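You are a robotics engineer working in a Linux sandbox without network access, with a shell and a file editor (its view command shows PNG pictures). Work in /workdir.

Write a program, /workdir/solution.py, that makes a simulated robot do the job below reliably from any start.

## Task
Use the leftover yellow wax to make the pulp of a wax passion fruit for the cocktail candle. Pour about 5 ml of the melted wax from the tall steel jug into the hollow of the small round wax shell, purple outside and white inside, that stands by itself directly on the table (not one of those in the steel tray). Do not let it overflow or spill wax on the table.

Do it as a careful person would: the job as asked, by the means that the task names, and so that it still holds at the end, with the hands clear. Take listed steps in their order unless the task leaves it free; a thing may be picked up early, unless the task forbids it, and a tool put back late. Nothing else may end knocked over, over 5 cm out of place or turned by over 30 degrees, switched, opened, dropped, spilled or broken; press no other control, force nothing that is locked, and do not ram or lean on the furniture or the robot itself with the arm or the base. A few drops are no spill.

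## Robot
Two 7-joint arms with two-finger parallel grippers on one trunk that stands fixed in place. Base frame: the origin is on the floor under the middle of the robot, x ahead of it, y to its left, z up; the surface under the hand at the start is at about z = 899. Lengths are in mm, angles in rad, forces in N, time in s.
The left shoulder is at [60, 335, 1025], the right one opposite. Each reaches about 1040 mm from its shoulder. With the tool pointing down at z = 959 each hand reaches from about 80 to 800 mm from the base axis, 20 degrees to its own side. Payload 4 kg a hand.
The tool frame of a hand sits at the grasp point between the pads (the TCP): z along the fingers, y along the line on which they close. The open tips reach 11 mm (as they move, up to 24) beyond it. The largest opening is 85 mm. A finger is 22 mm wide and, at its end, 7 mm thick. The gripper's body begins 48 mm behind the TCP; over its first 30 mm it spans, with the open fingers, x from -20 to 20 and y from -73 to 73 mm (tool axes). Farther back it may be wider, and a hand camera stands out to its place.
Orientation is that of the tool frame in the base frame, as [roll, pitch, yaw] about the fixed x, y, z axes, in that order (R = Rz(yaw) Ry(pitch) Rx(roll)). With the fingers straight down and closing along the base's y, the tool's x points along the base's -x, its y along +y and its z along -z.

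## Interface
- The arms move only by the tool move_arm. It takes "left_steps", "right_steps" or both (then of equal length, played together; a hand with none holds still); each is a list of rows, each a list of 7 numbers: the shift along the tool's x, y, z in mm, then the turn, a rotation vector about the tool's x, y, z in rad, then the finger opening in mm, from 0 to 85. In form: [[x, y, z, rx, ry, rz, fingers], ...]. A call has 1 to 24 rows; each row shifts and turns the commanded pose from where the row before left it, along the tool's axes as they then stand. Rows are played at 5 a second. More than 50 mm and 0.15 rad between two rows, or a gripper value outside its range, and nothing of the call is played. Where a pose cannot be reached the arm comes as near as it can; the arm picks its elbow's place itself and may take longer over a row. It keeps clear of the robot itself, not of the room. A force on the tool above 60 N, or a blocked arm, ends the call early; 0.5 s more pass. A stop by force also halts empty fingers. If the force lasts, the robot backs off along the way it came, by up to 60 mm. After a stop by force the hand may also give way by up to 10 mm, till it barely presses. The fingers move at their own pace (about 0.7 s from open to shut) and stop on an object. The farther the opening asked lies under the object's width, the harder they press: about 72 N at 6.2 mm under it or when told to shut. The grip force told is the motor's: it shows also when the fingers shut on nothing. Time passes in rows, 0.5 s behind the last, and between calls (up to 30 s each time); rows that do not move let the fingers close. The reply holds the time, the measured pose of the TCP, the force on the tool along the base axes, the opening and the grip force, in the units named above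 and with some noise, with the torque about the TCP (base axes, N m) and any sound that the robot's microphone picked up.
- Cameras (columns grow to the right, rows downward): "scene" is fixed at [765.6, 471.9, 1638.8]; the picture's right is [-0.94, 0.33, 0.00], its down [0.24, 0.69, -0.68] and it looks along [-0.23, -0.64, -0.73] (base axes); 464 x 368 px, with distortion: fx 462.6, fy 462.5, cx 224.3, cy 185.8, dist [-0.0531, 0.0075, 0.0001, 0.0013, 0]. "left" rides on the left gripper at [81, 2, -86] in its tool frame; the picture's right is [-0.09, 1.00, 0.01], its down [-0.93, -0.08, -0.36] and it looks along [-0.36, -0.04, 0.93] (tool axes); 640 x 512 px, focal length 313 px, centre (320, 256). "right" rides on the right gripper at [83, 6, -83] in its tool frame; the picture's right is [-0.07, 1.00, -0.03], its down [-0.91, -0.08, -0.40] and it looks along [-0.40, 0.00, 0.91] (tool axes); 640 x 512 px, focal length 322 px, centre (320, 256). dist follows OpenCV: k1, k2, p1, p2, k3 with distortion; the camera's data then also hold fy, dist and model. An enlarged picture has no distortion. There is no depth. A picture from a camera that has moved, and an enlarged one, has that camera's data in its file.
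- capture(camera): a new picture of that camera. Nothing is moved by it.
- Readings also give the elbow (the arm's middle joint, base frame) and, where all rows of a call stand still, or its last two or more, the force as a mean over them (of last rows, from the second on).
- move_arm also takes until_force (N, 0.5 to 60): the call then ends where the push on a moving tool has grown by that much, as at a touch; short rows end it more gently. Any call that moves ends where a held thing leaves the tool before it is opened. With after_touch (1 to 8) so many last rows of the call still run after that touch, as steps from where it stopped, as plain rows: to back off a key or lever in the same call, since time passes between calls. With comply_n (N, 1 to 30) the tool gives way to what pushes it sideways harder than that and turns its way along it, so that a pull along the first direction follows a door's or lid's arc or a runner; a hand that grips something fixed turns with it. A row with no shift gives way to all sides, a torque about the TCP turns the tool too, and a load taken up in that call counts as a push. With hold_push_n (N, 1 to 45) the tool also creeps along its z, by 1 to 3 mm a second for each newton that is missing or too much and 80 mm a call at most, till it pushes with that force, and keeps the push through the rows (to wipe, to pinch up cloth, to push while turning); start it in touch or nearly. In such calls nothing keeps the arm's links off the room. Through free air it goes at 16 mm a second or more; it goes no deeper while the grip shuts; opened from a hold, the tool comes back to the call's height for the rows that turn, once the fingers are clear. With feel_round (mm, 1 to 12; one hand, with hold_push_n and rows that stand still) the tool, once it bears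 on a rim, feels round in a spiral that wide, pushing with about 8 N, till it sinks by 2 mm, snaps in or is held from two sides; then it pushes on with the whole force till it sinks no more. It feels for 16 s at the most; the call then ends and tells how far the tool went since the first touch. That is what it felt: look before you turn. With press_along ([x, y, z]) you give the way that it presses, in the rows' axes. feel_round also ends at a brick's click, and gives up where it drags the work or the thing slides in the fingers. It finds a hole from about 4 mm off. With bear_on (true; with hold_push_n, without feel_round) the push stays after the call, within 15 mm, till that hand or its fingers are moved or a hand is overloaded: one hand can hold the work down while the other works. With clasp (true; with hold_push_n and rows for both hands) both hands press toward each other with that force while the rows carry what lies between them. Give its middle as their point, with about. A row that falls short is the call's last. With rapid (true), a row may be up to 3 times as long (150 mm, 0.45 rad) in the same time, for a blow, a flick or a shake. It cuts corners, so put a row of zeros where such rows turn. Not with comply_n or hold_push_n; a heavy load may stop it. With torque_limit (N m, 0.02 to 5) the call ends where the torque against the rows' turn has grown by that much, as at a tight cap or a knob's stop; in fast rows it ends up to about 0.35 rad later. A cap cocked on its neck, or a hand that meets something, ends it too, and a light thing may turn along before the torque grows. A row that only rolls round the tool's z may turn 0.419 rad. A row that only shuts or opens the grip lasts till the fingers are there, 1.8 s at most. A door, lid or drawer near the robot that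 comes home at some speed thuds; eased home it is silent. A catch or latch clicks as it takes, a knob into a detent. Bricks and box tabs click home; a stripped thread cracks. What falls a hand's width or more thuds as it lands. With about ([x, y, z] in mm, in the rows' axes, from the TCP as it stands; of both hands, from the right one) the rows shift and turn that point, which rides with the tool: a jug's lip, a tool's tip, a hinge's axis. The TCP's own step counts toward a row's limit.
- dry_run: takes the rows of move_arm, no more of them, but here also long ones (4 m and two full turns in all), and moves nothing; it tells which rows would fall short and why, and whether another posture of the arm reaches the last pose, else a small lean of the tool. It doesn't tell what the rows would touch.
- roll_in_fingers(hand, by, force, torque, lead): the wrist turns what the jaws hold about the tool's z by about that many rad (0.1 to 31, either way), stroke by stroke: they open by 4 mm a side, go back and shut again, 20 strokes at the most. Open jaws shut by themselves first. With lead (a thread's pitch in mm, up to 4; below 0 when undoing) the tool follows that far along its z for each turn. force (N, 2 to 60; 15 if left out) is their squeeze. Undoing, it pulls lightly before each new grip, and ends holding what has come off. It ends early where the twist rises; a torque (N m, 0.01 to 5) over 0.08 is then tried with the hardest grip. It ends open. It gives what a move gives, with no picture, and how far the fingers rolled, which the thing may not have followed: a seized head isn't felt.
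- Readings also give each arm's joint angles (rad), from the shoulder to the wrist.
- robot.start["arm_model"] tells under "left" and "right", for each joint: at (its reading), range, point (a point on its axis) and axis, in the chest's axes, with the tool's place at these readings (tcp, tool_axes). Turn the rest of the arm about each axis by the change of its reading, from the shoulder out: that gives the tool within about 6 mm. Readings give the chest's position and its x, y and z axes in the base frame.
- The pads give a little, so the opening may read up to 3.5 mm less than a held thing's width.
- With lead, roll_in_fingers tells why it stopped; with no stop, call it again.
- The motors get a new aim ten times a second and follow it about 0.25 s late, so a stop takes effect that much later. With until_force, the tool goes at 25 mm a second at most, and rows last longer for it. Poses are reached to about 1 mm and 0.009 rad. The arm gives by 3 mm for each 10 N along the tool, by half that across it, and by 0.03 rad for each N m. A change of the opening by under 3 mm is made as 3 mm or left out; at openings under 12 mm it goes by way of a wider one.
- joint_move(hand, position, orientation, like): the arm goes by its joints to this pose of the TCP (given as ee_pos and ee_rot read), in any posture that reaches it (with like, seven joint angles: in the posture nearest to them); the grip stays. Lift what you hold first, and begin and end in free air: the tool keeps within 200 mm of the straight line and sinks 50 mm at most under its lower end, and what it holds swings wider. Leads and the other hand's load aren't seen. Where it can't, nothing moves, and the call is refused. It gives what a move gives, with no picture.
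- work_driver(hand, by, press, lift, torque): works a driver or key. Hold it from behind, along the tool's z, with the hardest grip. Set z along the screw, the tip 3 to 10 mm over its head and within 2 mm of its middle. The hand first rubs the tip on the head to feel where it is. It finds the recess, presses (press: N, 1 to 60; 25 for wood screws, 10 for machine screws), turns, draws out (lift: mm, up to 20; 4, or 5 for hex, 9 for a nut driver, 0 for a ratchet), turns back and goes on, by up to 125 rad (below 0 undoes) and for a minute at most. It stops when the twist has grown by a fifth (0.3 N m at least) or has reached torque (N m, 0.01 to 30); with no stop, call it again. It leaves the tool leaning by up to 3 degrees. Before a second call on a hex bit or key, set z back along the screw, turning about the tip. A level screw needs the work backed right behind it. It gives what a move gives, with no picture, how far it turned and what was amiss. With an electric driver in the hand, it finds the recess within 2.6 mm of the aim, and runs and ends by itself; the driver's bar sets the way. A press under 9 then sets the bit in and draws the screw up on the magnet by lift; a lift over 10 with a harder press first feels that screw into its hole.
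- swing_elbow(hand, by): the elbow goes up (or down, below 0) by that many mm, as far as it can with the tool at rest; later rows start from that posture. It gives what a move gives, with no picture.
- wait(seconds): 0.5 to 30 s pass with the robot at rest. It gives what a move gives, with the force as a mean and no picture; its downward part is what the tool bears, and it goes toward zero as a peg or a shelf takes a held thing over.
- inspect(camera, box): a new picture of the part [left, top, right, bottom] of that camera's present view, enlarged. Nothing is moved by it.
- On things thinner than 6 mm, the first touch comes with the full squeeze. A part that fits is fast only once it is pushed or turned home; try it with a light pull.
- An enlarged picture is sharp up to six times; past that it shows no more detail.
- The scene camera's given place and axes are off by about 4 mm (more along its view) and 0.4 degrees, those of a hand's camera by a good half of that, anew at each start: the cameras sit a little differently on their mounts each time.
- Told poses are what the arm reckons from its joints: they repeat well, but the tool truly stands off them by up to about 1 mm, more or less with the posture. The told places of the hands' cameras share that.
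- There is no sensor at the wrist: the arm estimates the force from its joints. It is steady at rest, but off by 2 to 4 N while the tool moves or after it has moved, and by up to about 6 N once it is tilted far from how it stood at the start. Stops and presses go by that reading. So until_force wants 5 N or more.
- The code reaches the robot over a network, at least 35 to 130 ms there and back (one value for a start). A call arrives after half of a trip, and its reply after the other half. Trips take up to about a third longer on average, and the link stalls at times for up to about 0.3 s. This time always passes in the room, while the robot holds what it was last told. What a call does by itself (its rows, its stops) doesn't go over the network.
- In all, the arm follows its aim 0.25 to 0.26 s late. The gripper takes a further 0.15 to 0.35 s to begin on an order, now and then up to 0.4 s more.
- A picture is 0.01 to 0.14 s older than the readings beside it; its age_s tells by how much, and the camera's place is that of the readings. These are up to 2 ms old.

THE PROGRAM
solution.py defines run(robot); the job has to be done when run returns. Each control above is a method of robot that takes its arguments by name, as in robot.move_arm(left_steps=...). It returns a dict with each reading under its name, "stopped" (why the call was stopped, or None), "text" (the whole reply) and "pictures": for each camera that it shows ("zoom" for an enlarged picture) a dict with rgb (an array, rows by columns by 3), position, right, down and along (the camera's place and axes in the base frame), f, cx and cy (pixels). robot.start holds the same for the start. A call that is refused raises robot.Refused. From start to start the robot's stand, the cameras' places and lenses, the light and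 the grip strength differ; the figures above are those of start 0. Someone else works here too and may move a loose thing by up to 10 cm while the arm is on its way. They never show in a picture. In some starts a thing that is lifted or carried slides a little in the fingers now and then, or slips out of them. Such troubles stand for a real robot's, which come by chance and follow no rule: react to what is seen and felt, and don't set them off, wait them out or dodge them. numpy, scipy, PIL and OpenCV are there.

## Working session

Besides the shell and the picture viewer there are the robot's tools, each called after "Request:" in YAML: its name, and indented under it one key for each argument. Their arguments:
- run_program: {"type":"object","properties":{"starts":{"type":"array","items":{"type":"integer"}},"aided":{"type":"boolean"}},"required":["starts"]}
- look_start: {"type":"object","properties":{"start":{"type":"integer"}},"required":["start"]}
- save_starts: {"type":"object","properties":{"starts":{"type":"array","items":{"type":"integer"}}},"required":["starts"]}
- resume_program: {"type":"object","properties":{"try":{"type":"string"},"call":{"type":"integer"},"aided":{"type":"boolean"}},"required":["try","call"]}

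Start 0 reads:
clock: 0.0
left_ee_pos: [430.4, 162.3, 1130.5]
left_ee_rot: [3.142, 0.0, 3.141]
left_wrist_force: [0.0, 0.0, 0.0]
left_moment: [0.0, 0.0, 0.0]
left_gripper_width: 85.3
left_grasp_force: 0.1
left_joint angles: [0.003, 0.267, -0.578, 1.321, 0.145, 1.593, 2.58]
left_elbow: [168.1, 336.0, 1432.1]
right_ee_pos: [349.8, -137.3, 1185.8]
right_ee_rot: [3.141, -0.003, -3.142]
right_wrist_force: [0.0, 0.0, 0.0]
right_moment: [0.0, 0.0, 0.0]
right_gripper_width: 85.3
right_grasp_force: 0.0
right_joint angles: [0.482, 0.096, -0.115, 1.311, 0.009, 1.738, 2.546]
right_elbow: [98.1, -316.1, 1444.1]
chest position: [-0.1, 0.1, 1025.1]
chest axes: [[1.0, -0.0002, 0.0], [0.0002, 1.0, 0.0], [0.0, 0.0, 1.0]]
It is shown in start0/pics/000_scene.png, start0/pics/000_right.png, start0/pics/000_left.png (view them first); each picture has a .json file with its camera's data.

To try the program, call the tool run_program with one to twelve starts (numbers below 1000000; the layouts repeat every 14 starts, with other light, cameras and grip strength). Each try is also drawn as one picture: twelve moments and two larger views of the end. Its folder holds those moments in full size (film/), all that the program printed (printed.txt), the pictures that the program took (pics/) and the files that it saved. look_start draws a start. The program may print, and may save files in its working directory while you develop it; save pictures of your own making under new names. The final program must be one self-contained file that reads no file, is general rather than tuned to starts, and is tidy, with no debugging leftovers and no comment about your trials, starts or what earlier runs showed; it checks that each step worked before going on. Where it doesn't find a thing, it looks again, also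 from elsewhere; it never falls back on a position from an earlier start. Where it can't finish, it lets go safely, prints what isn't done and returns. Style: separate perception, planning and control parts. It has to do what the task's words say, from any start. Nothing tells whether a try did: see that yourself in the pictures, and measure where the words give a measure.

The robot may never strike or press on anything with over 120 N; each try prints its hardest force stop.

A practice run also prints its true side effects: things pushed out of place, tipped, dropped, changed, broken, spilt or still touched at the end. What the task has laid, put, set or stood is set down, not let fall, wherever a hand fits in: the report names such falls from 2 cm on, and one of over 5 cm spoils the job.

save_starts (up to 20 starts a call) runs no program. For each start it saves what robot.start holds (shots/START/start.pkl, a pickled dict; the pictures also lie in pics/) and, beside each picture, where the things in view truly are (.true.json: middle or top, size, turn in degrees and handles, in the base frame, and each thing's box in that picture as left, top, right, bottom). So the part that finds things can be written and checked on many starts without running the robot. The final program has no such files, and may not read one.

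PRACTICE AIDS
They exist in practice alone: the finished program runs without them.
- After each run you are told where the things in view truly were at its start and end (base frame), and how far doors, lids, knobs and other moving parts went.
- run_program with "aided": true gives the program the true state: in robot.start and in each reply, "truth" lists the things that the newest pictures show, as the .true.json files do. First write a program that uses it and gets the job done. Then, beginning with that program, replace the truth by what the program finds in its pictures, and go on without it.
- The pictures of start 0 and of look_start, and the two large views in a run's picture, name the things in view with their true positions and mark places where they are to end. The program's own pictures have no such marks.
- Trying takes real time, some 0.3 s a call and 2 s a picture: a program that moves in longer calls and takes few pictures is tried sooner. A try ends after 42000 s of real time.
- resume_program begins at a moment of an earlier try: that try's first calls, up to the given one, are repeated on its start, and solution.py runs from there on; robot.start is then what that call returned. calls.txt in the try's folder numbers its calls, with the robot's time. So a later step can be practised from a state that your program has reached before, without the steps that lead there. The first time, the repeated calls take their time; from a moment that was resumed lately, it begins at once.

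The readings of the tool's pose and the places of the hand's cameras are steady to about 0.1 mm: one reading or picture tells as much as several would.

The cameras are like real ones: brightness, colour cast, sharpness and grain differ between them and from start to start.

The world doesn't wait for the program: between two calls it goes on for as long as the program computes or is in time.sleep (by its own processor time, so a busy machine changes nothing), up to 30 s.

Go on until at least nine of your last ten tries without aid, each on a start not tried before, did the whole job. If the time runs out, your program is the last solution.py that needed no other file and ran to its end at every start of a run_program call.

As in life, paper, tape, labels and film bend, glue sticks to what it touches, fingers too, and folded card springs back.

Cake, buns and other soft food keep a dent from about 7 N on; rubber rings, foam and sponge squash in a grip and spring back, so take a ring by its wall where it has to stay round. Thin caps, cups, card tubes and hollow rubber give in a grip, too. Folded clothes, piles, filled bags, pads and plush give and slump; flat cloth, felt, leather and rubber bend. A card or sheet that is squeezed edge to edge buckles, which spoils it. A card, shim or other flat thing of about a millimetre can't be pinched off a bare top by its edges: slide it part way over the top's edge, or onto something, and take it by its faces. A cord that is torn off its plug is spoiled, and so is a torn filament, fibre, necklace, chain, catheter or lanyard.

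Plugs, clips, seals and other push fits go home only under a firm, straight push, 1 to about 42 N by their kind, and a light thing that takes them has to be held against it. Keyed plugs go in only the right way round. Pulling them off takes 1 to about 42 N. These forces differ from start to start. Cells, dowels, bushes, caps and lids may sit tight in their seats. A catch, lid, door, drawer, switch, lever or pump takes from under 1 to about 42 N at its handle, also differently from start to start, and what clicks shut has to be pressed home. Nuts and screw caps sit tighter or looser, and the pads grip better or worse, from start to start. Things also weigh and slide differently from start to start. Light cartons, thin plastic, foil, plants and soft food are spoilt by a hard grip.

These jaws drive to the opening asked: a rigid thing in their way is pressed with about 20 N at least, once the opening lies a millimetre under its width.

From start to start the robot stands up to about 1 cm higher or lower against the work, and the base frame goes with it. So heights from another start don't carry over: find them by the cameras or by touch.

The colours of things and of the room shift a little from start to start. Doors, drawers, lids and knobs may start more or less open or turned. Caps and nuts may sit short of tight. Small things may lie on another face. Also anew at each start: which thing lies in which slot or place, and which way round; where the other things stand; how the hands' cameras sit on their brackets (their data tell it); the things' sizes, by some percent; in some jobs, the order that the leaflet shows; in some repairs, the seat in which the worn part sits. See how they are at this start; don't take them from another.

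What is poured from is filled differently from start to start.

```bash
cd /workdir; ls -laR . | head -50; for f in start0/pics/*.json; do echo $f; cat $f; echo; done; nproc; free -g; python3 -V
```

```text
.:
total 16
drwxr-xr-x  4 agent agent 4096 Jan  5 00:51 .
drwxr-xr-x 22 root  root  4096 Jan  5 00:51 ..
drwxr-xr-x  2 agent agent 4096 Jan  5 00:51 pics
drwxr-xr-x  3 agent agent 4096 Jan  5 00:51 start0

./pics:
total 8
drwxr-xr-x 2 agent agent 4096 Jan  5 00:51 .
drwxr-xr-x 4 agent agent 4096 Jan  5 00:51 ..

./start0:
total 12
drwxr-xr-x 3 agent agent 4096 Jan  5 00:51 .
drwxr-xr-x 4 agent agent 4096 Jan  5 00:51 ..
drwxr-xr-x 2 agent agent 4096 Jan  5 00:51 pics

./start0/pics:
total 1068
drwxr-xr-x 2 agent agent   4096 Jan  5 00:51 .
drwxr-xr-x 3 agent agent   4096 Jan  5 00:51 ..
-rw-r--r-- 1 agent agent    194 Jan  1  1970 000_left.json
-rw-r--r-- 1 agent agent 400409 Jan  1  1970 000_left.png
-rw-r--r-- 1 agent agent    196 Jan  1  1970 000_right.json
-rw-r--r-- 1 agent agent 386826 Jan  1  1970 000_right.png
-rw-r--r-- 1 agent agent    272 Jan  1  1970 000_scene.json
-rw-r--r-- 1 agent agent 281212 Jan  1  1970 000_scene.png
start0/pics/000_left.json
{"position": [349.4, 164.9, 1217.7], "right": [0.0885, 0.996, -0.0154], "down": [0.93, -0.0772, 0.3595], "along": [0.3569, -0.0461, -0.933], "f": 313.1, "cx": 320.0, "cy": 256.0, "age_s": 0.099}
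start0/pics/000_right.json
{"position": [267.3, -132.2, 1268.5], "right": [0.0706, 0.997, 0.0326], "down": [0.9136, -0.0778, 0.3991], "along": [0.4005, 0.0016, -0.9163], "f": 321.9, "cx": 320.0, "cy": 256.0, "age_s": 0.101}
start0/pics/000_scene.json
{"position": [765.6, 471.9, 1638.8], "right": [-0.9429, 0.3332, 0.0], "down": [0.2434, 0.6887, -0.683], "along": [-0.2276, -0.644, -0.7304], "f": 462.6, "cx": 224.3, "cy": 185.8, "fy": 462.5, "dist": [-0.0531, 0.0075, 0.0001, 0.0013, 0], "model": "radial", "age_s": 0.108}
2
               total        used        free      shared  buff/cache   available
Mem:               3           0           3           0           0           3
Swap:              0           0           0
Python 3.13.15
```

View /workdir/start0/pics/000_scene.png

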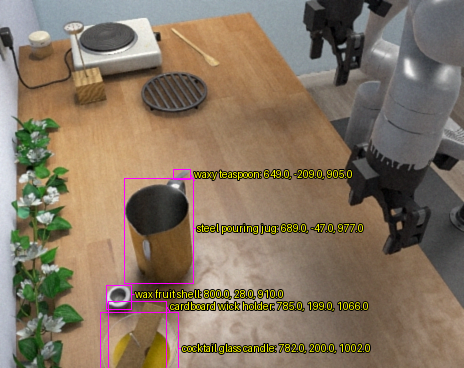

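View /workdir/start0/pics/000_right.png

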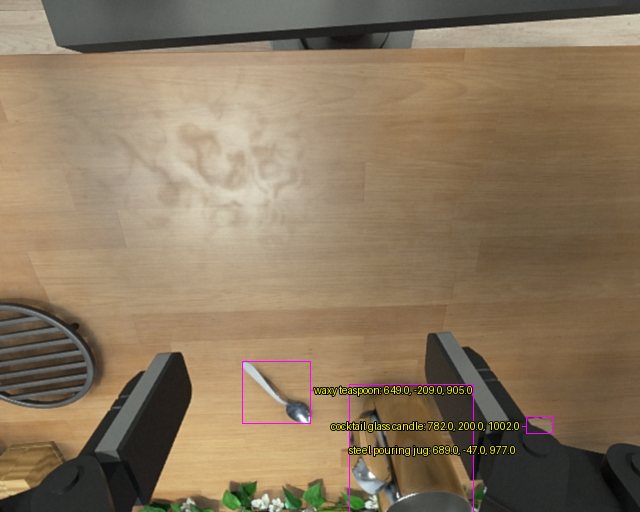

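View /workdir/start0/pics/000_left.png

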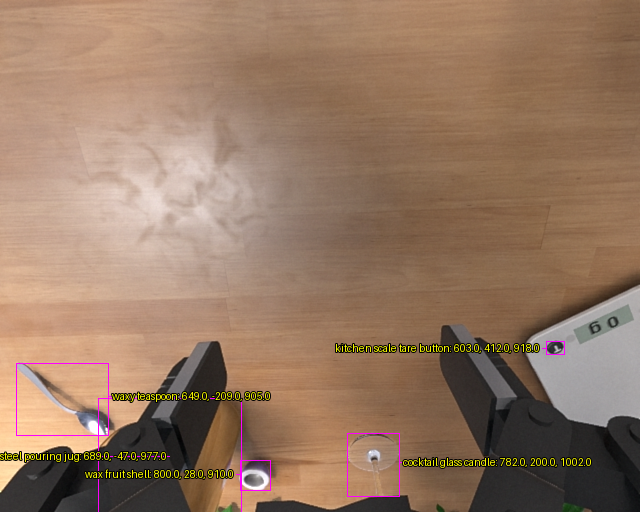

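Request:
save_starts:
  starts: [0,1,2,3,4,5,6,7,8,9,10,11,12,13,14,15,16,17,18,19]

```text
shots/0: start.pkl, pics/000_scene.true.json, pics/000_right.true.json, pics/000_left.true.json
shots/1: start.pkl, pics/000_scene.true.json, pics/000_right.true.json, pics/000_left.true.json
shots/2: start.pkl, pics/000_scene.true.json, pics/000_right.true.json, pics/000_left.true.json
shots/3: start.pkl, pics/000_scene.true.json, pics/000_right.true.json, pics/000_left.true.json
shots/4: start.pkl, pics/000_scene.true.json, pics/000_right.true.json, pics/000_left.true.json
shots/5: start.pkl, pics/000_scene.true.json, pics/000_right.true.json, pics/000_left.true.json
shots/6: start.pkl, pics/000_scene.true.json, pics/000_right.true.json, pics/000_left.true.json
shots/7: start.pkl, pics/000_scene.true.json, pics/000_right.true.json, pics/000_left.true.json
shots/8: start.pkl, pics/000_scene.true.json, pics/000_right.true.json, pics/000_left.true.json
shots/9: start.pkl, pics/000_scene.true.json, pics/000_right.true.json, pics/000_left.true.json
shots/10: start.pkl, pics/000_scene.true.json, pics/000_right.true.json, pics/000_left.true.json
shots/11: start.pkl, pics/000_scene.true.json, pics/000_right.true.json, pics/000_left.true.json
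shots/12: start.pkl, pics/000_scene.true.json, pics/000_right.true.json, pics/000_left.true.json
shots/13: start.pkl, pics/000_scene.true.json, pics/000_right.true.json, pics/000_left.true.json
shots/14: start.pkl, pics/000_scene.true.json, pics/000_right.true.json, pics/000_left.true.json
shots/15: start.pkl, pics/000_scene.true.json, pics/000_right.true.json, pics/000_left.true.json
shots/16: start.pkl, pics/000_scene.true.json, pics/000_right.true.json, pics/000_left.true.json
shots/17: start.pkl, pics/000_scene.true.json, pics/000_right.true.json, pics/000_left.true.json
shots/18: start.pkl, pics/000_scene.true.json, pics/000_right.true.json, pics/000_left.true.json
shots/19: start.pkl, pics/000_scene.true.json, pics/000_right.true.json, pics/000_left.true.json
```

```bash
cd /workdir; ls -R shots/0; for f in shots/0/pics/*.true.json; do echo $f; cat $f; echo; done; python3 -c "
import pickle
s=pickle.load(open('shots/0/start.pkl','rb'))
for k,v in s.items():
    if k=='pictures':
        for c,p in v.items(): print(c,{a:(b if a!='rgb' else b.shape) for a,b in p.items()})
    else: print(k,repr(v))
"; pip list 2>/dev/null
```

```text
shots/0:
pics
start.pkl

shots/0/pics:
000_left.json
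000_left.png
000_left.true.json
000_right.json
000_right.png
000_right.true.json
000_scene.json
000_scene.png
000_scene.true.json
shots/0/pics/000_left.true.json
{"time_s": 0.0, "things": [{"name": "steel pouring jug", "centre": [689.0, -47.0, 977.0], "size": [148.0, 104.0, 155.0], "yaw": 52.0, "tilt": 0, "foot_top_z": [899.0, 1054.0], "handles": [[645.0, -104.0, 999.0]], "box": [98, 398, 241, 512]}, {"name": "wax fruit shell", "centre": [800.0, 28.0, 910.0], "size": [43.0, 43.0, 21.0], "yaw": -103.0, "tilt": 0, "foot_top_z": [899.0, 920.0], "box": [240, 460, 270, 490]}, {"name": "cardboard wick holder", "centre": [785.0, 199.0, 1066.0], "size": [125.0, 38.0, 2.0], "yaw": -130.0, "tilt": 0, "foot_top_z": [1065.0, 1067.0]}, {"name": "kitchen scale tare button", "centre": [603.0, 412.0, 918.0], "handles": [[603.0, 412.0, 920.0]], "moves": "slides", "axis": [0.0, 0.0, -1.0], "now": -0.0, "shut_open": [0.0, 2.0], "box": [546, 341, 564, 354]}, {"name": "cocktail glass candle", "centre": [782.0, 200.0, 1002.0], "size": [97.0, 96.0, 205.0], "yaw": -130.0, "tilt": 0, "foot_top_z": [899.0, 1105.0], "box": [347, 433, 399, 496]}, {"name": "waxy teaspoon", "centre": [649.0, -209.0, 905.0], "size": [147.0, 31.0, 13.0], "yaw": 34.0, "tilt": 0, "foot_top_z": [899.0, 912.0], "handles": [[628.0, -223.0, 907.0]], "box": [16, 363, 108, 435]}]}
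shots/0/pics/000_right.true.json
{"time_s": 0.0, "things": [{"name": "steel pouring jug", "centre": [689.0, -47.0, 977.0], "size": [148.0, 104.0, 155.0], "yaw": 52.0, "tilt": 0, "foot_top_z": [899.0, 1054.0], "handles": [[645.0, -104.0, 999.0]], "box": [349, 384, 473, 512]}, {"name": "wax fruit shell", "centre": [800.0, 28.0, 910.0], "size": [43.0, 43.0, 21.0], "yaw": -103.0, "tilt": 0, "foot_top_z": [899.0, 920.0]}, {"name": "cardboard wick holder", "centre": [785.0, 199.0, 1066.0], "size": [125.0, 38.0, 2.0], "yaw": -130.0, "tilt": 0, "foot_top_z": [1065.0, 1067.0]}, {"name": "kitchen scale tare button", "centre": [603.0, 412.0, 918.0], "handles": [[603.0, 412.0, 920.0]], "moves": "slides", "axis": [0.0, 0.0, -1.0], "now": -0.0, "shut_open": [0.0, 2.0]}, {"name": "cocktail glass candle", "centre": [782.0, 200.0, 1002.0], "size": [97.0, 96.0, 205.0], "yaw": -130.0, "tilt": 0, "foot_top_z": [899.0, 1105.0], "box": [526, 416, 552, 433]}, {"name": "waxy teaspoon", "centre": [649.0, -209.0, 905.0], "size": [147.0, 31.0, 13.0], "yaw": 34.0, "tilt": 0, "foot_top_z": [899.0, 912.0], "handles": [[628.0, -223.0, 907.0]], "box": [242, 361, 310, 423]}]}
shots/0/pics/000_scene.true.json
{"time_s": 0.0, "things": [{"name": "steel pouring jug", "centre": [689.0, -47.0, 977.0], "size": [148.0, 104.0, 155.0], "yaw": 52.0, "tilt": 0, "foot_top_z": [899.0, 1054.0], "handles": [[645.0, -104.0, 999.0]], "box": [124, 178, 193, 283]}, {"name": "wax fruit shell", "centre": [800.0, 28.0, 910.0], "size": [43.0, 43.0, 21.0], "yaw": -103.0, "tilt": 0, "foot_top_z": [899.0, 920.0], "box": [106, 285, 131, 309]}, {"name": "cardboard wick holder", "centre": [785.0, 199.0, 1066.0], "size": [125.0, 38.0, 2.0], "yaw": -130.0, "tilt": 0, "foot_top_z": [1065.0, 1067.0], "box": [108, 301, 166, 382]}, {"name":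 "kitchen scale tare button", "centre": [603.0, 412.0, 918.0], "handles": [[603.0, 412.0, 920.0]], "moves": "slides", "axis": [0.0, 0.0, -1.0], "now": -0.0, "shut_open": [0.0, 2.0]}, {"name": "cocktail glass candle", "centre": [782.0, 200.0, 1002.0], "size": [97.0, 96.0, 205.0], "yaw": -130.0, "tilt": 0, "foot_top_z": [899.0, 1105.0], "box": [100, 312, 178, 382]}, {"name": "waxy teaspoon", "centre": [649.0, -209.0, 905.0], "size": [147.0, 31.0, 13.0], "yaw": 34.0, "tilt": 0, "foot_top_z": [899.0, 912.0], "handles": [[628.0, -223.0, 907.0]], "box": [173, 169, 190, 179]}]}
stopped None
text 'clock: 0.0\nleft_ee_pos: [430.4, 162.3, 1130.5]\nleft_ee_rot: [3.142, 0.0, 3.141]\nleft_wrist_force: [0.0, 0.0, 0.0]\nleft_moment: [0.0, 0.0, 0.0]\nleft_gripper_width: 85.3\nleft_grasp_force: 0.1\nleft_joint angles: [0.003, 0.267, -0.578, 1.321, 0.145, 1.593, 2.58]\nleft_elbow: [168.1, 336.0, 1432.1]\nright_ee_pos: [349.8, -137.3, 1185.8]\nright_ee_rot: [3.141, -0.003, -3.142]\nright_wrist_force: [0.0, 0.0, 0.0]\nright_moment: [0.0, 0.0, 0.0]\nright_gripper_width: 85.3\nright_grasp_force: 0.0\nright_joint angles: [0.482, 0.096, -0.115, 1.311, 0.009, 1.738, 2.546]\nright_elbow: [98.1, -316.1, 1444.1]\nchest position: [-0.1, 0.1, 1025.1]\nchest axes: [[1.0, -0.0002, 0.0], [0.0002, 1.0, 0.0], [0.0, 0.0, 1.0]]'
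clock 0.0
left_ee_pos [430.4, 162.3, 1130.5]
left_ee_rot [3.142, 0.0, 3.141]
left_wrist_force [0.0, 0.0, 0.0]
left_moment [0.0, 0.0, 0.0]
left_gripper_width 85.3
left_grasp_force 0.1
left_joint angles [0.003, 0.267, -0.578, 1.321, 0.145, 1.593, 2.58]
left_elbow [168.1, 336.0, 1432.1]
right_ee_pos [349.8, -137.3, 1185.8]
right_ee_rot [3.141, -0.003, -3.142]
right_wrist_force [0.0, 0.0, 0.0]
right_moment [0.0, 0.0, 0.0]
right_gripper_width 85.3
right_grasp_force 0.0
right_joint angles [0.482, 0.096, -0.115, 1.311, 0.009, 1.738, 2.546]
right_elbow [98.1, -316.1, 1444.1]
chest position [-0.1, 0.1, 1025.1]
chest axes [[1.0, -0.0002, 0.0], [0.0002, 1.0, 0.0], [0.0, 0.0, 1.0]]
scene {'position': array([ 765.6,  471.9, 1638.8]), 'right': array([-0.9429,  0.3332,  0.    ]), 'down': array([ 0.2434,  0.6887, -0.683 ]), 'along': array([-0.2276, -0.644 , -0.7304]), 'f': 462.6, 'cx': 224.3, 'cy': 185.8, 'fy': 462.5, 'dist': array([-0.0531,  0.0075,  0.0001,  0.0013,  0.    ]), 'model': 'radial', 'age_s': 0.108, 'rgb': (368, 464, 3)}
right {'position': array([ 267.3, -132.2, 1268.5]), 'right': array([0.0706, 0.997 , 0.0326]), 'down': array([ 0.9136, -0.0778,  0.3991]), 'along': array([ 0.4005,  0.0016, -0.9163]), 'f': 321.9, 'cx': 320.0, 'cy': 256.0, 'age_s': 0.101, 'rgb': (512, 640, 3)}
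left {'position': array([ 349.4,  164.9, 1217.7]), 'right': array([ 0.0885,  0.996 , -0.0154]), 'down': array([ 0.93  , -0.0772,  0.3595]), 'along': array([ 0.3569, -0.0461, -0.933 ]), 'f': 313.1, 'cx': 320.0, 'cy': 256.0, 'age_s': 0.099, 'rgb': (512, 640, 3)}
arm_model {'left': {'at': [0.00436, 0.26686, -0.57788, 1.32104, 0.14469, 1.59418, 2.57907], 'range': [[-3.05433, 3.05433], [-2.19911, 2.19911], [-3.05433, 3.05433], [0.03491, 2.53073], [-3.05433, 3.05433], [-2.04204, 2.04204], [-3.05433, 3.05433]], 'point': [[60.0, 330.0, -128.4], [60.0, 335.4, 0.0], [115.5, 341.5, 202.9], [167.6, 335.9, 406.8], [340.6, 219.6, 412.8], [430.1, 163.0, 415.3], [430.1, 162.7, 247.9]], 'axis': [[0.0, 0.0, -1.0], [0.0043, 1.0, 0.0], [0.2637, -0.0011, 0.9646], [0.5304, 0.8354, -0.144], [0.8458, -0.5329, 0.0243], [0.533, 0.8461, 0.0], [0.0008, -0.0005, -1.0]], 'slides': [False, False, False, False, False, False, False], 'tcp': [430.2, 162.7, 105.8], 'tool_axes': [[-1.0, -0.0003, -0.0008], [-0.0003, 1.0, -0.0005], [0.0008, -0.0005, -1.0]]}, 'right': {'at': [0.48119, 0.09634, -0.11537, 1.31022, 0.00942, 1.738, 2.54678], 'range': [[-3.05433, 3.05433], [-2.19911, 2.19911], [-3.05433, 3.05433], [0.03491, 2.53073], [-3.05433, 3.05433], [-2.04204, 2.04204], [-3.05433, 3.05433]], 'point': [[60.0, -330.0, -128.4], [62.5, -334.8, 0.0], [83.4, -331.1, 209.4], [97.7, -316.4, 418.9], [264.5, -196.0, 453.2], [351.0, -137.4, 470.5], [350.4, -137.2, 303.1]], 'axis': [[0.0, 0.0, 1.0], [-0.4628, 0.8865, 0.0], [-0.0853, -0.0445, -0.9954], [-0.5614, 0.8275, 0.0111], [-0.8173, -0.5523, -0.1641], [-0.5601, 0.8284, 0.0017], [0.0028, -0.0002, 1.0]], 'slides': [False, False, False, False, False, False, False], 'tcp': [350.0, -137.2, 161.0], 'tool_axes': [[-1.0, 0.0003, 0.0028], [0.0003, 1.0, 0.0002], [-0.0028, 0.0002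, -1.0]]}}
```

```bash
cd /workdir; mkdir -p view; python3 -c "
import pickle,numpy as np,cv2
ims=[]
for i in range(16):
    s=pickle.load(open(f'shots/{i}/start.pkl','rb'))
    im=s['pictures']['scene']['rgb'][:,:,::-1].copy()
    print(i,im.shape,s['pictures']['scene']['position'],s['pictures']['scene']['along'],s['pictures']['scene']['f'],s['left_ee_pos'],s['right_ee_pos'],s['left_ee_rot'],s['right_ee_rot'])
    im=cv2.resize(im,(464,368))
    cv2.putText(im,str(i),(5,20),0,0.7,(0,0,255),2)
    ims.append(im)
cv2.imwrite('view/scenes.png',np.vstack([np.hstack(ims[r*4:r*4+4]) for r in range(4)]))
"
```

```text
0 (368, 464, 3) [ 765.6  471.9 1638.8] [-0.2276 -0.644  -0.7304] 462.6 [430.4, 162.3, 1130.5] [349.8, -137.3, 1185.8] [3.142, 0.0, 3.141] [3.141, -0.003, -3.142]
1 (368, 464, 3) [ 771.4  468.1 1695.8] [-0.1887 -0.6271 -0.7558] 481.4 [432.8, 155.2, 1135.0] [344.2, -152.0, 1208.0] [-3.141, 0.0, 3.142] [3.141, 0.002, 3.142]
2 (368, 464, 3) [ 869.4 -517.2 1579.5] [-0.3635  0.6751 -0.6419] 471.9 [354.8, 125.6, 1199.0] [421.3, -183.4, 1122.3] [-3.14, 0.0, -3.14] [3.14, -0.002, -3.14]
3 (368, 464, 3) [ 623.2  304.2 1766.2] [-0.1312 -0.408  -0.9035] 458.9 [341.7, 158.1, 1208.7] [353.2, -127.8, 1209.4] [-3.14, 0.0, -3.14] [-3.142, 0.0, -3.138]
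4 (368, 464, 3) [ 508.   427.7 1714.4] [ 0.1431 -0.6226 -0.7694] 449.0 [425.2, 174.6, 1139.2] [329.5, -182.3, 1210.3] [3.141, 0.001, 3.142] [-3.14, 0.002, -3.139]
5 (368, 464, 3) [ 847.5  718.2 1940.1] [-0.2289 -0.6232 -0.7478] 453.5 [408.4, 211.5, 1161.9] [350.3, -137.9, 1165.7] [-3.14, -0.002, -3.14] [3.142, 0.002, 3.14]
6 (368, 464, 3) [ 704.7 -574.1 1667.4] [-0.1801  0.5981 -0.7809] 383.5 [442.9, 123.5, 1122.1] [314.6, -206.5, 1221.9] [-3.142, 0.0, -3.14] [-3.142, 0.0, -3.141]
7 (368, 464, 3) [ 734.1  -81.5 1810.3] [-0.2473  0.0027 -0.9689] 420.3 [358.6, 113.4, 1169.8] [393.9, -237.6, 1129.2] [3.141, 0.0, -3.142] [-3.141, 0.002, -3.142]
8 (368, 464, 3) [ 735.3  533.5 1621.7] [-0.2535 -0.6602 -0.707 ] 429.8 [330.7, 180.0, 1183.7] [357.1, -117.3, 1200.2] [-3.142, 0.0, -3.141] [3.142, 0.0, 3.141]
9 (368, 464, 3) [ 834.9  431.8 1616.5] [-0.3597 -0.5651 -0.7425] 453.5 [417.8, 191.8, 1129.7] [431.4, -159.3, 1129.9] [-3.142, 0.0, 3.14] [-3.141, 0.002, -3.141]
10 (368, 464, 3) [ 689.     3.  1825.3] [-0.187   0.0053 -0.9823] 362.6 [345.5, 148.7, 1163.7] [338.3, -164.4, 1200.0] [-3.142, 0.0, 3.142] [3.141, 0.0, 3.142]
11 (368, 464, 3) [ 748.7 -493.7 1587.9] [-0.2584  0.6812 -0.685 ] 462.6 [353.7, 128.1, 1173.3] [362.6, -100.1, 1186.6] [3.141, -0.002, 3.141] [3.138, 0.0, 3.14]
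12 (368, 464, 3) [ 566.6 -177.8 1807.2] [ 0.0206  0.2089 -0.9777] 462.6 [363.1, 98.8, 1176.8] [352.7, -129.3, 1179.8] [3.141, 0.0, -3.141] [3.14, -0.002, -3.14]
13 (368, 464, 3) [ 835.   436.8 1554.2] [-0.3986 -0.5977 -0.6956] 481.4 [357.4, 117.3, 1170.9] [415.5, -197.1, 1143.8] [3.141, 0.0, 3.141] [3.14, 0.0, -3.142]
14 (368, 464, 3) [ 779.8  103.3 1808.2] [-0.3196 -0.1566 -0.9345] 387.1 [353.2, 130.1, 1161.8] [330.1, -179.2, 1206.1] [3.142, 0.0, -3.14] [3.14, 0.0, -3.138]
15 (368, 464, 3) [ 657.4  528.1 1655.4] [-0.0502 -0.6741 -0.7369] 463.4 [407.2, 214.4, 1134.8] [433.6, -152.5, 1134.5] [-3.141, 0.002, -3.14] [-3.141, 0.0, 3.141]
```

View /workdir/view/scenes.png

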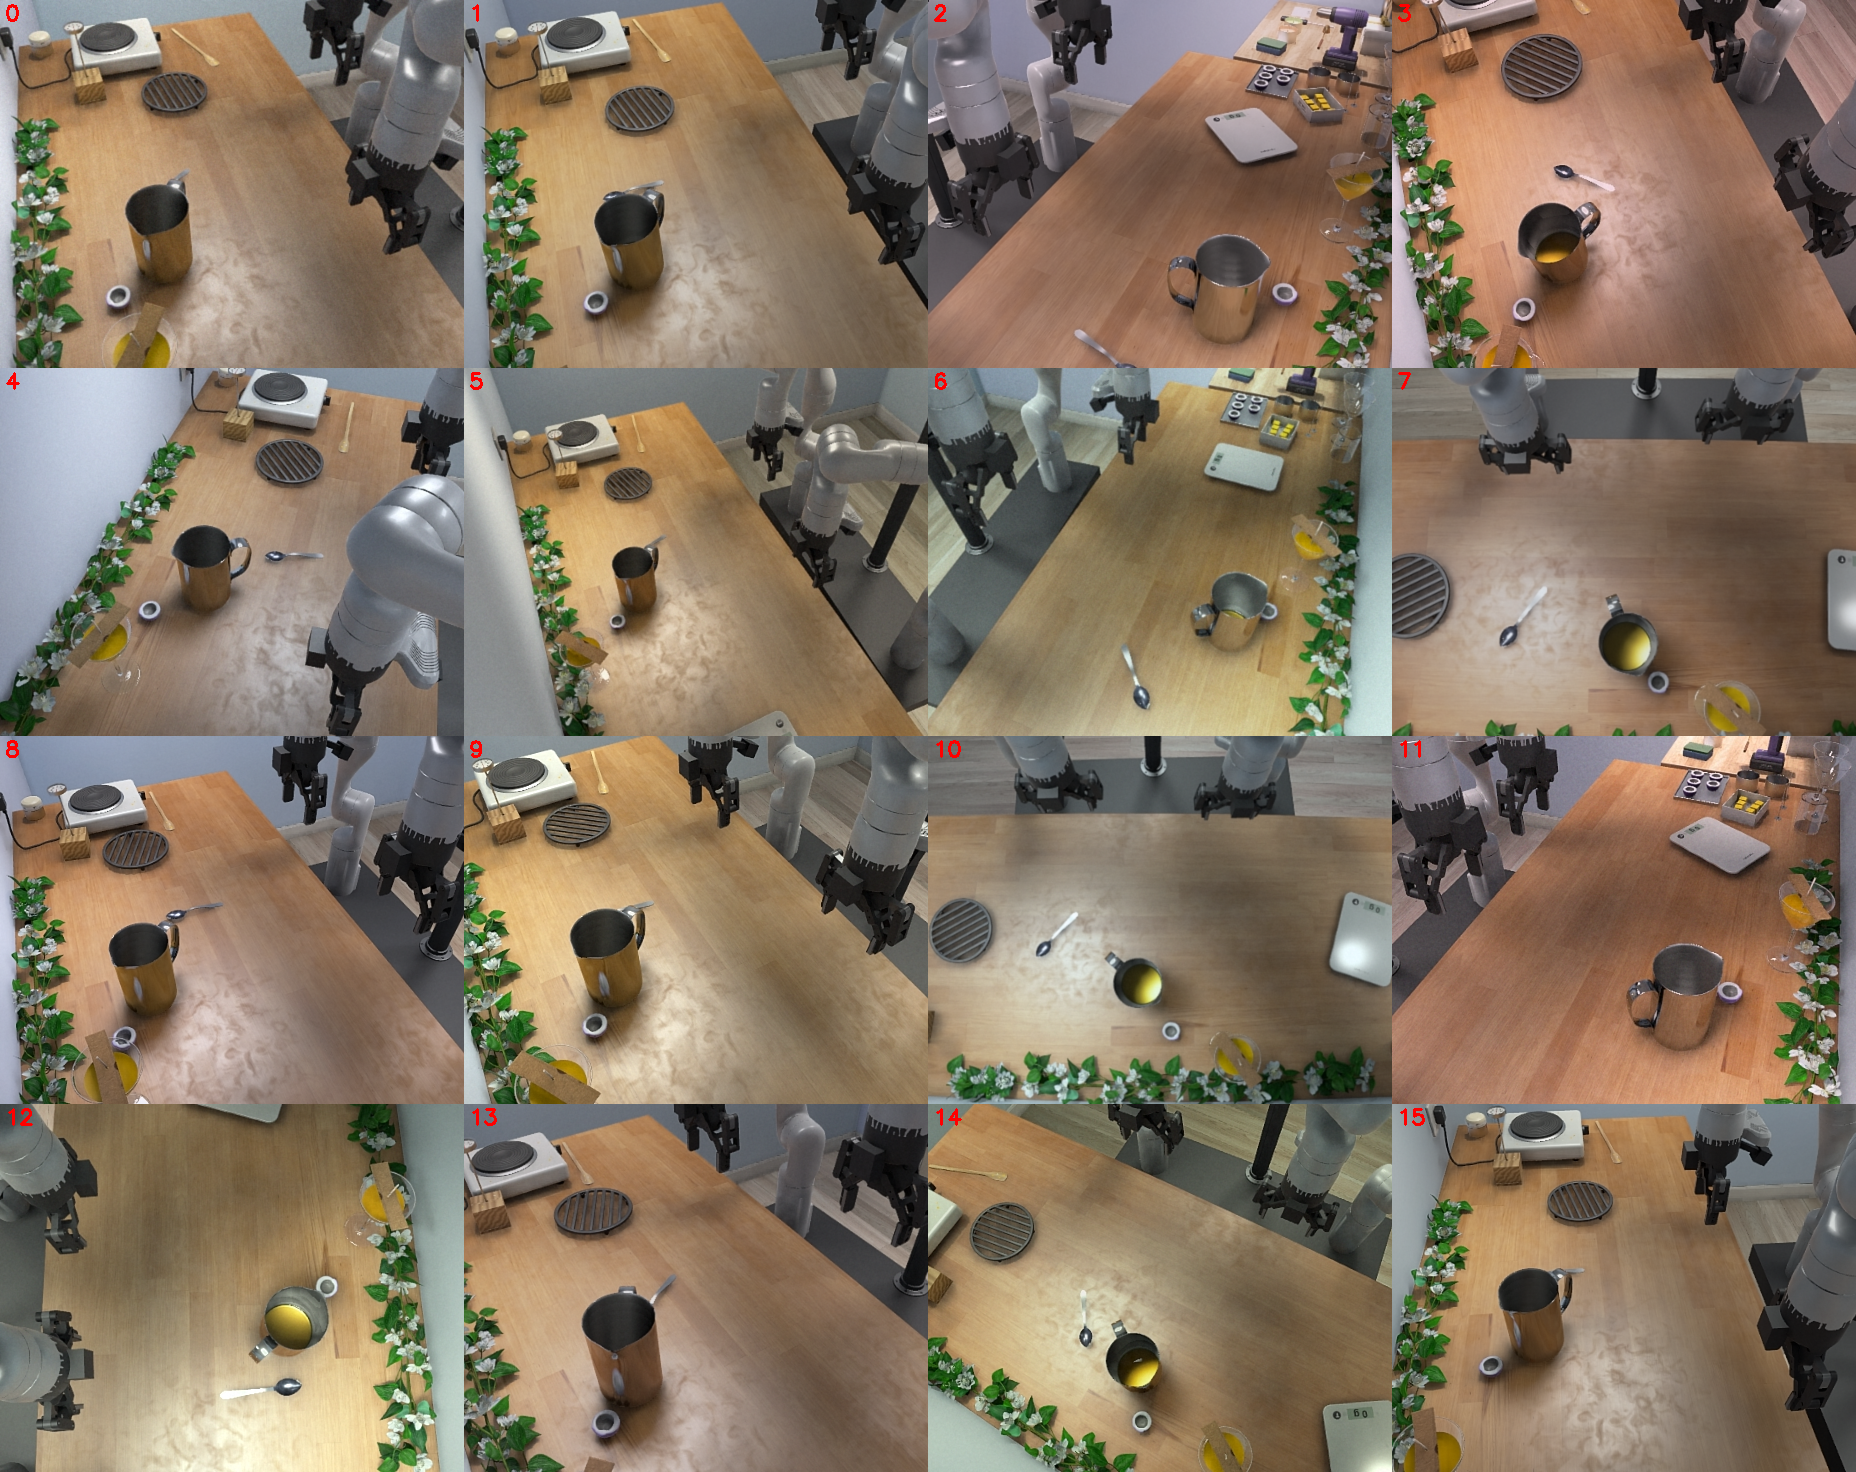

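```bash
cd /workdir; python3 -c "
import json
for i in range(20):
    d={}
    for c in ['scene','left','right']:
        for t in json.load(open(f'shots/{i}/pics/000_{c}.true.json'))['things']:
            d.setdefault(t['name'],t); 
            if 'box' in t: d[t['name']].setdefault('cams',[]).append(c[0])
    print('---',i)
    for n,t in d.items():
        print('  ',n,t['centre'],t.get('size'),t.get('yaw'),t.get('foot_top_z'),t.get('handles'),t.get('cams'))
"; python3 -c "import cv2,scipy,numpy,PIL;print(cv2.__version__,scipy.__version__,numpy.__version__)"; python3 -c "import matplotlib"; python3 -c "import torch"; python3 -c "import sklearn"; which gcc g++
```

```text
--- 0
   steel pouring jug [689.0, -47.0, 977.0] [148.0, 104.0, 155.0] 52.0 [899.0, 1054.0] [[645.0, -104.0, 999.0]] ['s', 'l', 'r']
   wax fruit shell [800.0, 28.0, 910.0] [43.0, 43.0, 21.0] -103.0 [899.0, 920.0] None ['s', 'l']
   cardboard wick holder [785.0, 199.0, 1066.0] [125.0, 38.0, 2.0] -130.0 [1065.0, 1067.0] None ['s']
   kitchen scale tare button [603.0, 412.0, 918.0] None None None [[603.0, 412.0, 920.0]] ['l']
   cocktail glass candle [782.0, 200.0, 1002.0] [97.0, 96.0, 205.0] -130.0 [899.0, 1105.0] None ['s', 'l', 'r']
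   waxy teaspoon [649.0, -209.0, 905.0] [147.0, 31.0, 13.0] 34.0 [899.0, 912.0] [[628.0, -223.0, 907.0]] ['s', 'l', 'r']
--- 1
   steel pouring jug [747.0, -44.0, 981.0] [148.0, 104.0, 155.0] 44.0 [904.0, 1059.0] [[696.0, -94.0, 1004.0]] ['s', 'l', 'r']
   wax fruit shell [846.0, 33.0, 914.0] [43.0, 43.0, 21.0] -111.0 [904.0, 925.0] None ['s']
   kitchen scale tare button [588.0, 404.0, 923.0] None None None [[588.0, 404.0, 924.0]] ['l']
--- 2
   steel pouring jug [708.0, -60.0, 969.0] [148.0, 104.0, 155.0] 22.0 [892.0, 1047.0] [[642.0, -87.0, 992.0]] ['s', 'l', 'r']
   wax fruit shell [808.0, 38.0, 902.0] [43.0, 43.0, 21.0] -106.0 [892.0, 913.0] None ['s', 'l']
   waxy teaspoon [593.0, -209.0, 899.0] [155.0, 33.0, 15.0] -13.0 [891.0, 906.0] [[567.0, -203.0, 901.0]] ['s', 'l', 'r']
   trivet [647.0, -505.0, 900.0] [175.0, 175.0, 17.0] -30.0 [892.0, 909.0] None ['r']
--- 3
   steel pouring jug [650.0, 13.0, 971.0] [148.0, 104.0, 155.0] 20.0 [894.0, 1049.0] [[583.0, -12.0, 994.0]] ['s', 'l', 'r']
   wax fruit shell [760.0, 100.0, 904.0] [43.0, 43.0, 21.0] -97.0 [894.0, 915.0] None ['s', 'l']
   waxy teaspoon [583.0, -131.0, 901.0] [137.0, 29.0, 15.0] -37.0 [894.0, 909.0] [[564.0, -116.0, 904.0]] ['s', 'l', 'r']
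--- 4
   steel pouring jug [666.0, -97.0, 985.0] [148.0, 104.0, 155.0] 29.0 [907.0, 1062.0] [[603.0, -132.0, 1007.0]] ['s', 'l', 'r']
   wax fruit shell [783.0, -7.0, 918.0] [43.0, 43.0, 21.0] -94.0 [907.0, 928.0] None ['s', 'l', 'r']
   waxy teaspoon [513.0, -222.0, 913.0] [134.0, 28.0, 13.0] 16.0 [907.0, 920.0] [[491.0, -228.0, 915.0]] ['s', 'r']
   cardboard wick holder [797.0, 134.0, 1073.0] [125.0, 38.0, 2.0] -112.0 [1072.0, 1074.0] None ['s']
   cocktail glass candle [794.0, 134.0, 1010.0] [97.0, 96.0, 205.0] -112.0 [907.0, 1112.0] None ['s', 'l']
   kitchen scale [650.0, 463.0, 916.0] [170.0, 220.0, 18.0] -48.0 [907.0, 925.0] None ['l']
--- 5
   steel pouring jug [741.0, -45.0, 973.0] [148.0, 104.0, 155.0] 38.0 [896.0, 1051.0] [[685.0, -90.0, 996.0]] ['s', 'l', 'r']
   wax fruit shell [833.0, 37.0, 906.0] [43.0, 43.0, 21.0] -75.0 [896.0, 917.0] None ['s', 'l', 'r']
   kitchen scale tare button [550.0, 430.0, 915.0] None None None [[550.0, 430.0, 916.0]] ['s', 'l']
   waxy teaspoon [683.0, -198.0, 902.0] [152.0, 32.0, 13.0] 28.0 [896.0, 909.0] [[660.0, -210.0, 904.0]] ['s', 'r']
   kitchen scale [631.0, 492.0, 905.0] [170.0, 220.0, 18.0] -85.0 [896.0, 914.0] None ['s', 'l']
--- 6
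   steel pouring jug [725.0, -168.0, 968.0] [148.0, 104.0, 155.0] 38.0 [890.0, 1046.0] [[668.0, -211.0, 990.0]] ['s', 'l', 'r']
   wax fruit shell [818.0, -89.0, 901.0] [43.0, 43.0, 21.0] -78.0 [890.0, 912.0] None ['s', 'l', 'r']
   kitchen scale tare button [599.0, 364.0, 910.0] None None None [[599.0, 364.0, 911.0]] ['s', 'l']
   waxy teaspoon [574.0, -309.0, 897.0] [150.0, 32.0, 13.0] -53.0 [890.0, 904.0] [[559.0, -288.0, 899.0]] ['s', 'r']
   kitchen scale [690.0, 411.0, 899.0] [170.0, 220.0, 18.0] -95.0 [890.0, 908.0] None ['s', 'l', 'r']
   cardboard wick holder [874.0, 31.0, 1057.0] [125.0, 38.0, 2.0] -48.0 [1056.0, 1058.0] None ['s']
--- 7
   steel pouring jug [675.0, -77.0, 975.0] [148.0, 104.0, 155.0] 19.0 [898.0, 1053.0] [[607.0, -101.0, 998.0]] ['s', 'l', 'r']
   wax fruit shell [769.0, -6.0, 908.0] [43.0, 43.0, 21.0] -95.0 [898.0, 919.0] None ['s', 'l']
   waxy teaspoon [632.0, -291.0, 905.0] [156.0, 33.0, 14.0] -36.0 [898.0, 912.0] [[610.0, -275.0, 907.0]] ['s', 'r']
   kitchen scale tare button [514.0, 412.0, 917.0] None None None [[514.0, 412.0, 918.0]] ['s', 'l']
   trivet [586.0, -549.0, 907.0] [188.0, 188.0, 19.0] -64.0 [898.0, 917.0] None ['s', 'r']
--- 8
   steel pouring jug [697.0, -23.0, 984.0] [148.0, 104.0, 155.0] 36.0 [906.0, 1061.0] [[639.0, -66.0, 1006.0]] ['s', 'l', 'r']
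   wax fruit shell [783.0, 78.0, 917.0] [43.0, 43.0, 21.0] -106.0 [906.0, 927.0] None ['s', 'l', 'r']
   waxy teaspoon [557.0, -214.0, 913.0] [146.0, 31.0, 14.0] 1.0 [906.0, 920.0] [[532.0, -215.0, 915.0]] ['s', 'l', 'r']
--- 9
   steel pouring jug [689.0, -66.0, 976.0] [148.0, 104.0, 155.0] 25.0 [899.0, 1054.0] [[624.0, -96.0, 999.0]] ['s', 'l', 'r']
   wax fruit shell [778.0, 11.0, 909.0] [43.0, 43.0, 21.0] -108.0 [899.0, 920.0] None ['s', 'l']
   waxy teaspoon [620.0, -216.0, 906.0] [156.0, 33.0, 15.0] -5.0 [898.0, 913.0] [[593.0, -213.0, 908.0]] ['s', 'r']
   kitchen scale tare button [499.0, 444.0, 918.0] None None None [[499.0, 444.0, 919.0]] ['l']
   kitchen scale [580.0, 506.0, 908.0] [170.0, 220.0, 18.0] -85.0 [899.0, 917.0] None ['l']
--- 10
   steel pouring jug [656.0, -61.0, 969.0] [148.0, 104.0, 155.0] 47.0 [892.0, 1047.0] [[606.0, -113.0, 992.0]] ['s', 'l', 'r']
   wax fruit shell [787.0, 25.0, 902.0] [43.0, 43.0, 21.0] -86.0 [892.0, 913.0] None ['s', 'l']
   waxy teaspoon [537.0, -263.0, 898.0] [153.0, 32.0, 14.0] -42.0 [892.0, 905.0] [[518.0, -246.0, 900.0]] ['s', 'l', 'r']
--- 11
   steel pouring jug [668.0, -31.0, 981.0] [148.0, 104.0, 155.0] 41.0 [903.0, 1058.0] [[614.0, -78.0, 1003.0]] ['s', 'l', 'r']
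   wax fruit shell [754.0, 78.0, 914.0] [43.0, 43.0, 21.0] -111.0 [903.0, 925.0] None ['s', 'l', 'r']
   waxy teaspoon [563.0, -247.0, 911.0] [147.0, 31.0, 15.0] 28.0 [903.0, 918.0] [[541.0, -259.0, 913.0]] ['s', 'l', 'r']
--- 12
   steel pouring jug [663.0, -78.0, 982.0] [148.0, 104.0, 155.0] 37.0 [904.0, 1059.0] [[606.0, -121.0, 1004.0]] ['s', 'l', 'r']
   wax fruit shell [768.0, 12.0, 915.0] [43.0, 43.0, 21.0] -98.0 [904.0, 925.0] None ['s', 'l', 'r']
   waxy teaspoon [620.0, -175.0, 912.0] [155.0, 33.0, 15.0] 2.0 [904.0, 919.0] [[593.0, -176.0, 914.0]] ['s', 'l', 'r']
--- 13
   steel pouring jug [671.0, -44.0, 968.0] [148.0, 104.0, 155.0] 56.0 [890.0, 1045.0] [[631.0, -103.0, 990.0]] ['s', 'l', 'r']
   wax fruit shell [754.0, 32.0, 901.0] [43.0, 43.0, 21.0] -77.0 [890.0, 912.0] None ['s', 'l']
   waxy teaspoon [552.0, -171.0, 897.0] [149.0, 31.0, 14.0] 32.0 [890.0, 905.0] [[530.0, -184.0, 900.0]] ['s', 'l', 'r']
   trivet [538.0, -500.0, 899.0] [184.0, 184.0, 18.0] -118.0 [890.0, 908.0] None ['s', 'r']
--- 14
   steel pouring jug [689.0, -47.0, 977.0] [148.0, 104.0, 155.0] 52.0 [899.0, 1054.0] [[645.0, -104.0, 999.0]] ['s', 'l', 'r']
   wax fruit shell [800.0, 28.0, 910.0] [43.0, 43.0, 21.0] -103.0 [899.0, 920.0] None ['s', 'l']
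   waxy teaspoon [649.0, -209.0, 905.0] [147.0, 31.0, 13.0] 34.0 [899.0, 912.0] [[628.0, -223.0, 907.0]] ['s', 'l', 'r']
   cardboard wick holder [785.0, 200.0, 1066.0] [125.0, 38.0, 2.0] -130.0 [1065.0, 1067.0] None ['s', 'r']
   kitchen scale tare button [603.0, 412.0, 918.0] None None None [[603.0, 412.0, 920.0]] ['s', 'l']
--- 15
   steel pouring jug [747.0, -44.0, 981.0] [148.0, 104.0, 155.0] 44.0 [904.0, 1059.0] [[696.0, -94.0, 1004.0]] ['s', 'l', 'r']
   wax fruit shell [846.0, 33.0, 914.0] [43.0, 43.0, 21.0] -111.0 [904.0, 925.0] None ['s', 'l']
   waxy teaspoon [731.0, -215.0, 910.0] [136.0, 29.0, 14.0] 9.0 [904.0, 917.0] [[708.0, -218.0, 912.0]] ['s', 'r']
   kitchen scale [640.0, 492.0, 913.0] [170.0, 220.0, 18.0] -63.0 [904.0, 922.0] None ['l']
--- 16
   steel pouring jug [708.0, -60.0, 969.0] [148.0, 104.0, 155.0] 22.0 [892.0, 1047.0] [[642.0, -88.0, 992.0]] ['s', 'l', 'r']
   wax fruit shell [808.0, 38.0, 902.0] [43.0, 43.0, 21.0] -106.0 [892.0, 913.0] None ['s', 'l', 'r']
   waxy teaspoon [593.0, -209.0, 899.0] [155.0, 33.0, 15.0] -13.0 [891.0, 906.0] [[567.0, -203.0, 901.0]] ['s', 'l', 'r']
   kitchen scale [571.0, 499.0, 901.0] [170.0, 220.0, 18.0] -131.0 [892.0, 910.0] None ['s', 'l']
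   cardboard wick holder [857.0, 257.0, 1058.0] [125.0, 38.0, 2.0] -137.0 [1057.0, 1059.0] None ['s']
   cocktail glass candle [854.0, 258.0, 994.0] [97.0, 96.0, 205.0] -137.0 [892.0, 1097.0] None ['s']
--- 17
   steel pouring jug [650.0, 13.0, 971.0] [148.0, 104.0, 155.0] 20.0 [894.0, 1049.0] [[583.0, -12.0, 994.0]] ['s', 'l', 'r']
   wax fruit shell [760.0, 100.0, 904.0] [43.0, 43.0, 21.0] -97.0 [894.0, 915.0] None ['s', 'l']
   waxy teaspoon [583.0, -131.0, 901.0] [137.0, 29.0, 15.0] -37.0 [894.0, 909.0] [[564.0, -116.0, 904.0]] ['s', 'l', 'r']
   trivet [600.0, -447.0, 903.0] [194.0, 194.0, 19.0] -45.0 [894.0, 913.0] None ['r']
   kitchen scale tare button [446.0, 496.0, 913.0] None None None [[446.0, 496.0, 914.0]] ['s', 'l']
--- 18
   steel pouring jug [666.0, -97.0, 985.0] [148.0, 104.0, 155.0] 29.0 [907.0, 1062.0] [[603.0, -132.0, 1007.0]] ['s', 'l', 'r']
   wax fruit shell [783.0, -7.0, 918.0] [43.0, 43.0, 21.0] -94.0 [907.0, 928.0] None ['s', 'l', 'r']
   kitchen scale tare button [623.0, 364.0, 926.0] None None None [[623.0, 364.0, 928.0]] ['s']
   waxy teaspoon [513.0, -222.0, 913.0] [134.0, 28.0, 13.0] 16.0 [907.0, 920.0] [[491.0, -228.0, 915.0]] ['s', 'r']
   cardboard wick holder [797.0, 134.0, 1073.0] [125.0, 38.0, 2.0] -112.0 [1072.0, 1074.0] None ['s']
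   cocktail glass candle [794.0, 134.0, 1010.0] [97.0, 96.0, 205.0] -112.0 [907.0, 1112.0] None ['s', 'l']
   kitchen scale [650.0, 463.0, 916.0] [170.0, 220.0, 18.0] -48.0 [907.0, 925.0] None ['s', 'l']
--- 19
   steel pouring jug [741.0, -45.0, 973.0] [148.0, 104.0, 155.0] 38.0 [896.0, 1051.0] [[685.0, -90.0, 996.0]] ['s', 'l', 'r']
   wax fruit shell [833.0, 37.0, 906.0] [43.0, 43.0, 21.0] -75.0 [896.0, 917.0] None ['s', 'l', 'r']
4.12.0 1.16.1 2.3.5Traceback (most recent call last):
  File "<string>", line 1, in <module>
    import matplotlib
ModuleNotFoundError: No module named 'matplotlib'
Traceback (most recent call last):
  File "<string>", line 1, in <module>
    import torch
ModuleNotFoundError: No module named 'torch'
Traceback (most recent call last):
  File "<string>", line 1, in <module>
    import sklearn
ModuleNotFoundError: No module named 'sklearn'
which: no gcc in (/usr/local/sbin:/usr/local/bin:/usr/sbin:/usr/bin:/sbin:/bin)
which: no g++ in (/usr/local/sbin:/usr/local/bin:/usr/sbin:/usr/bin:/sbin:/bin)
```

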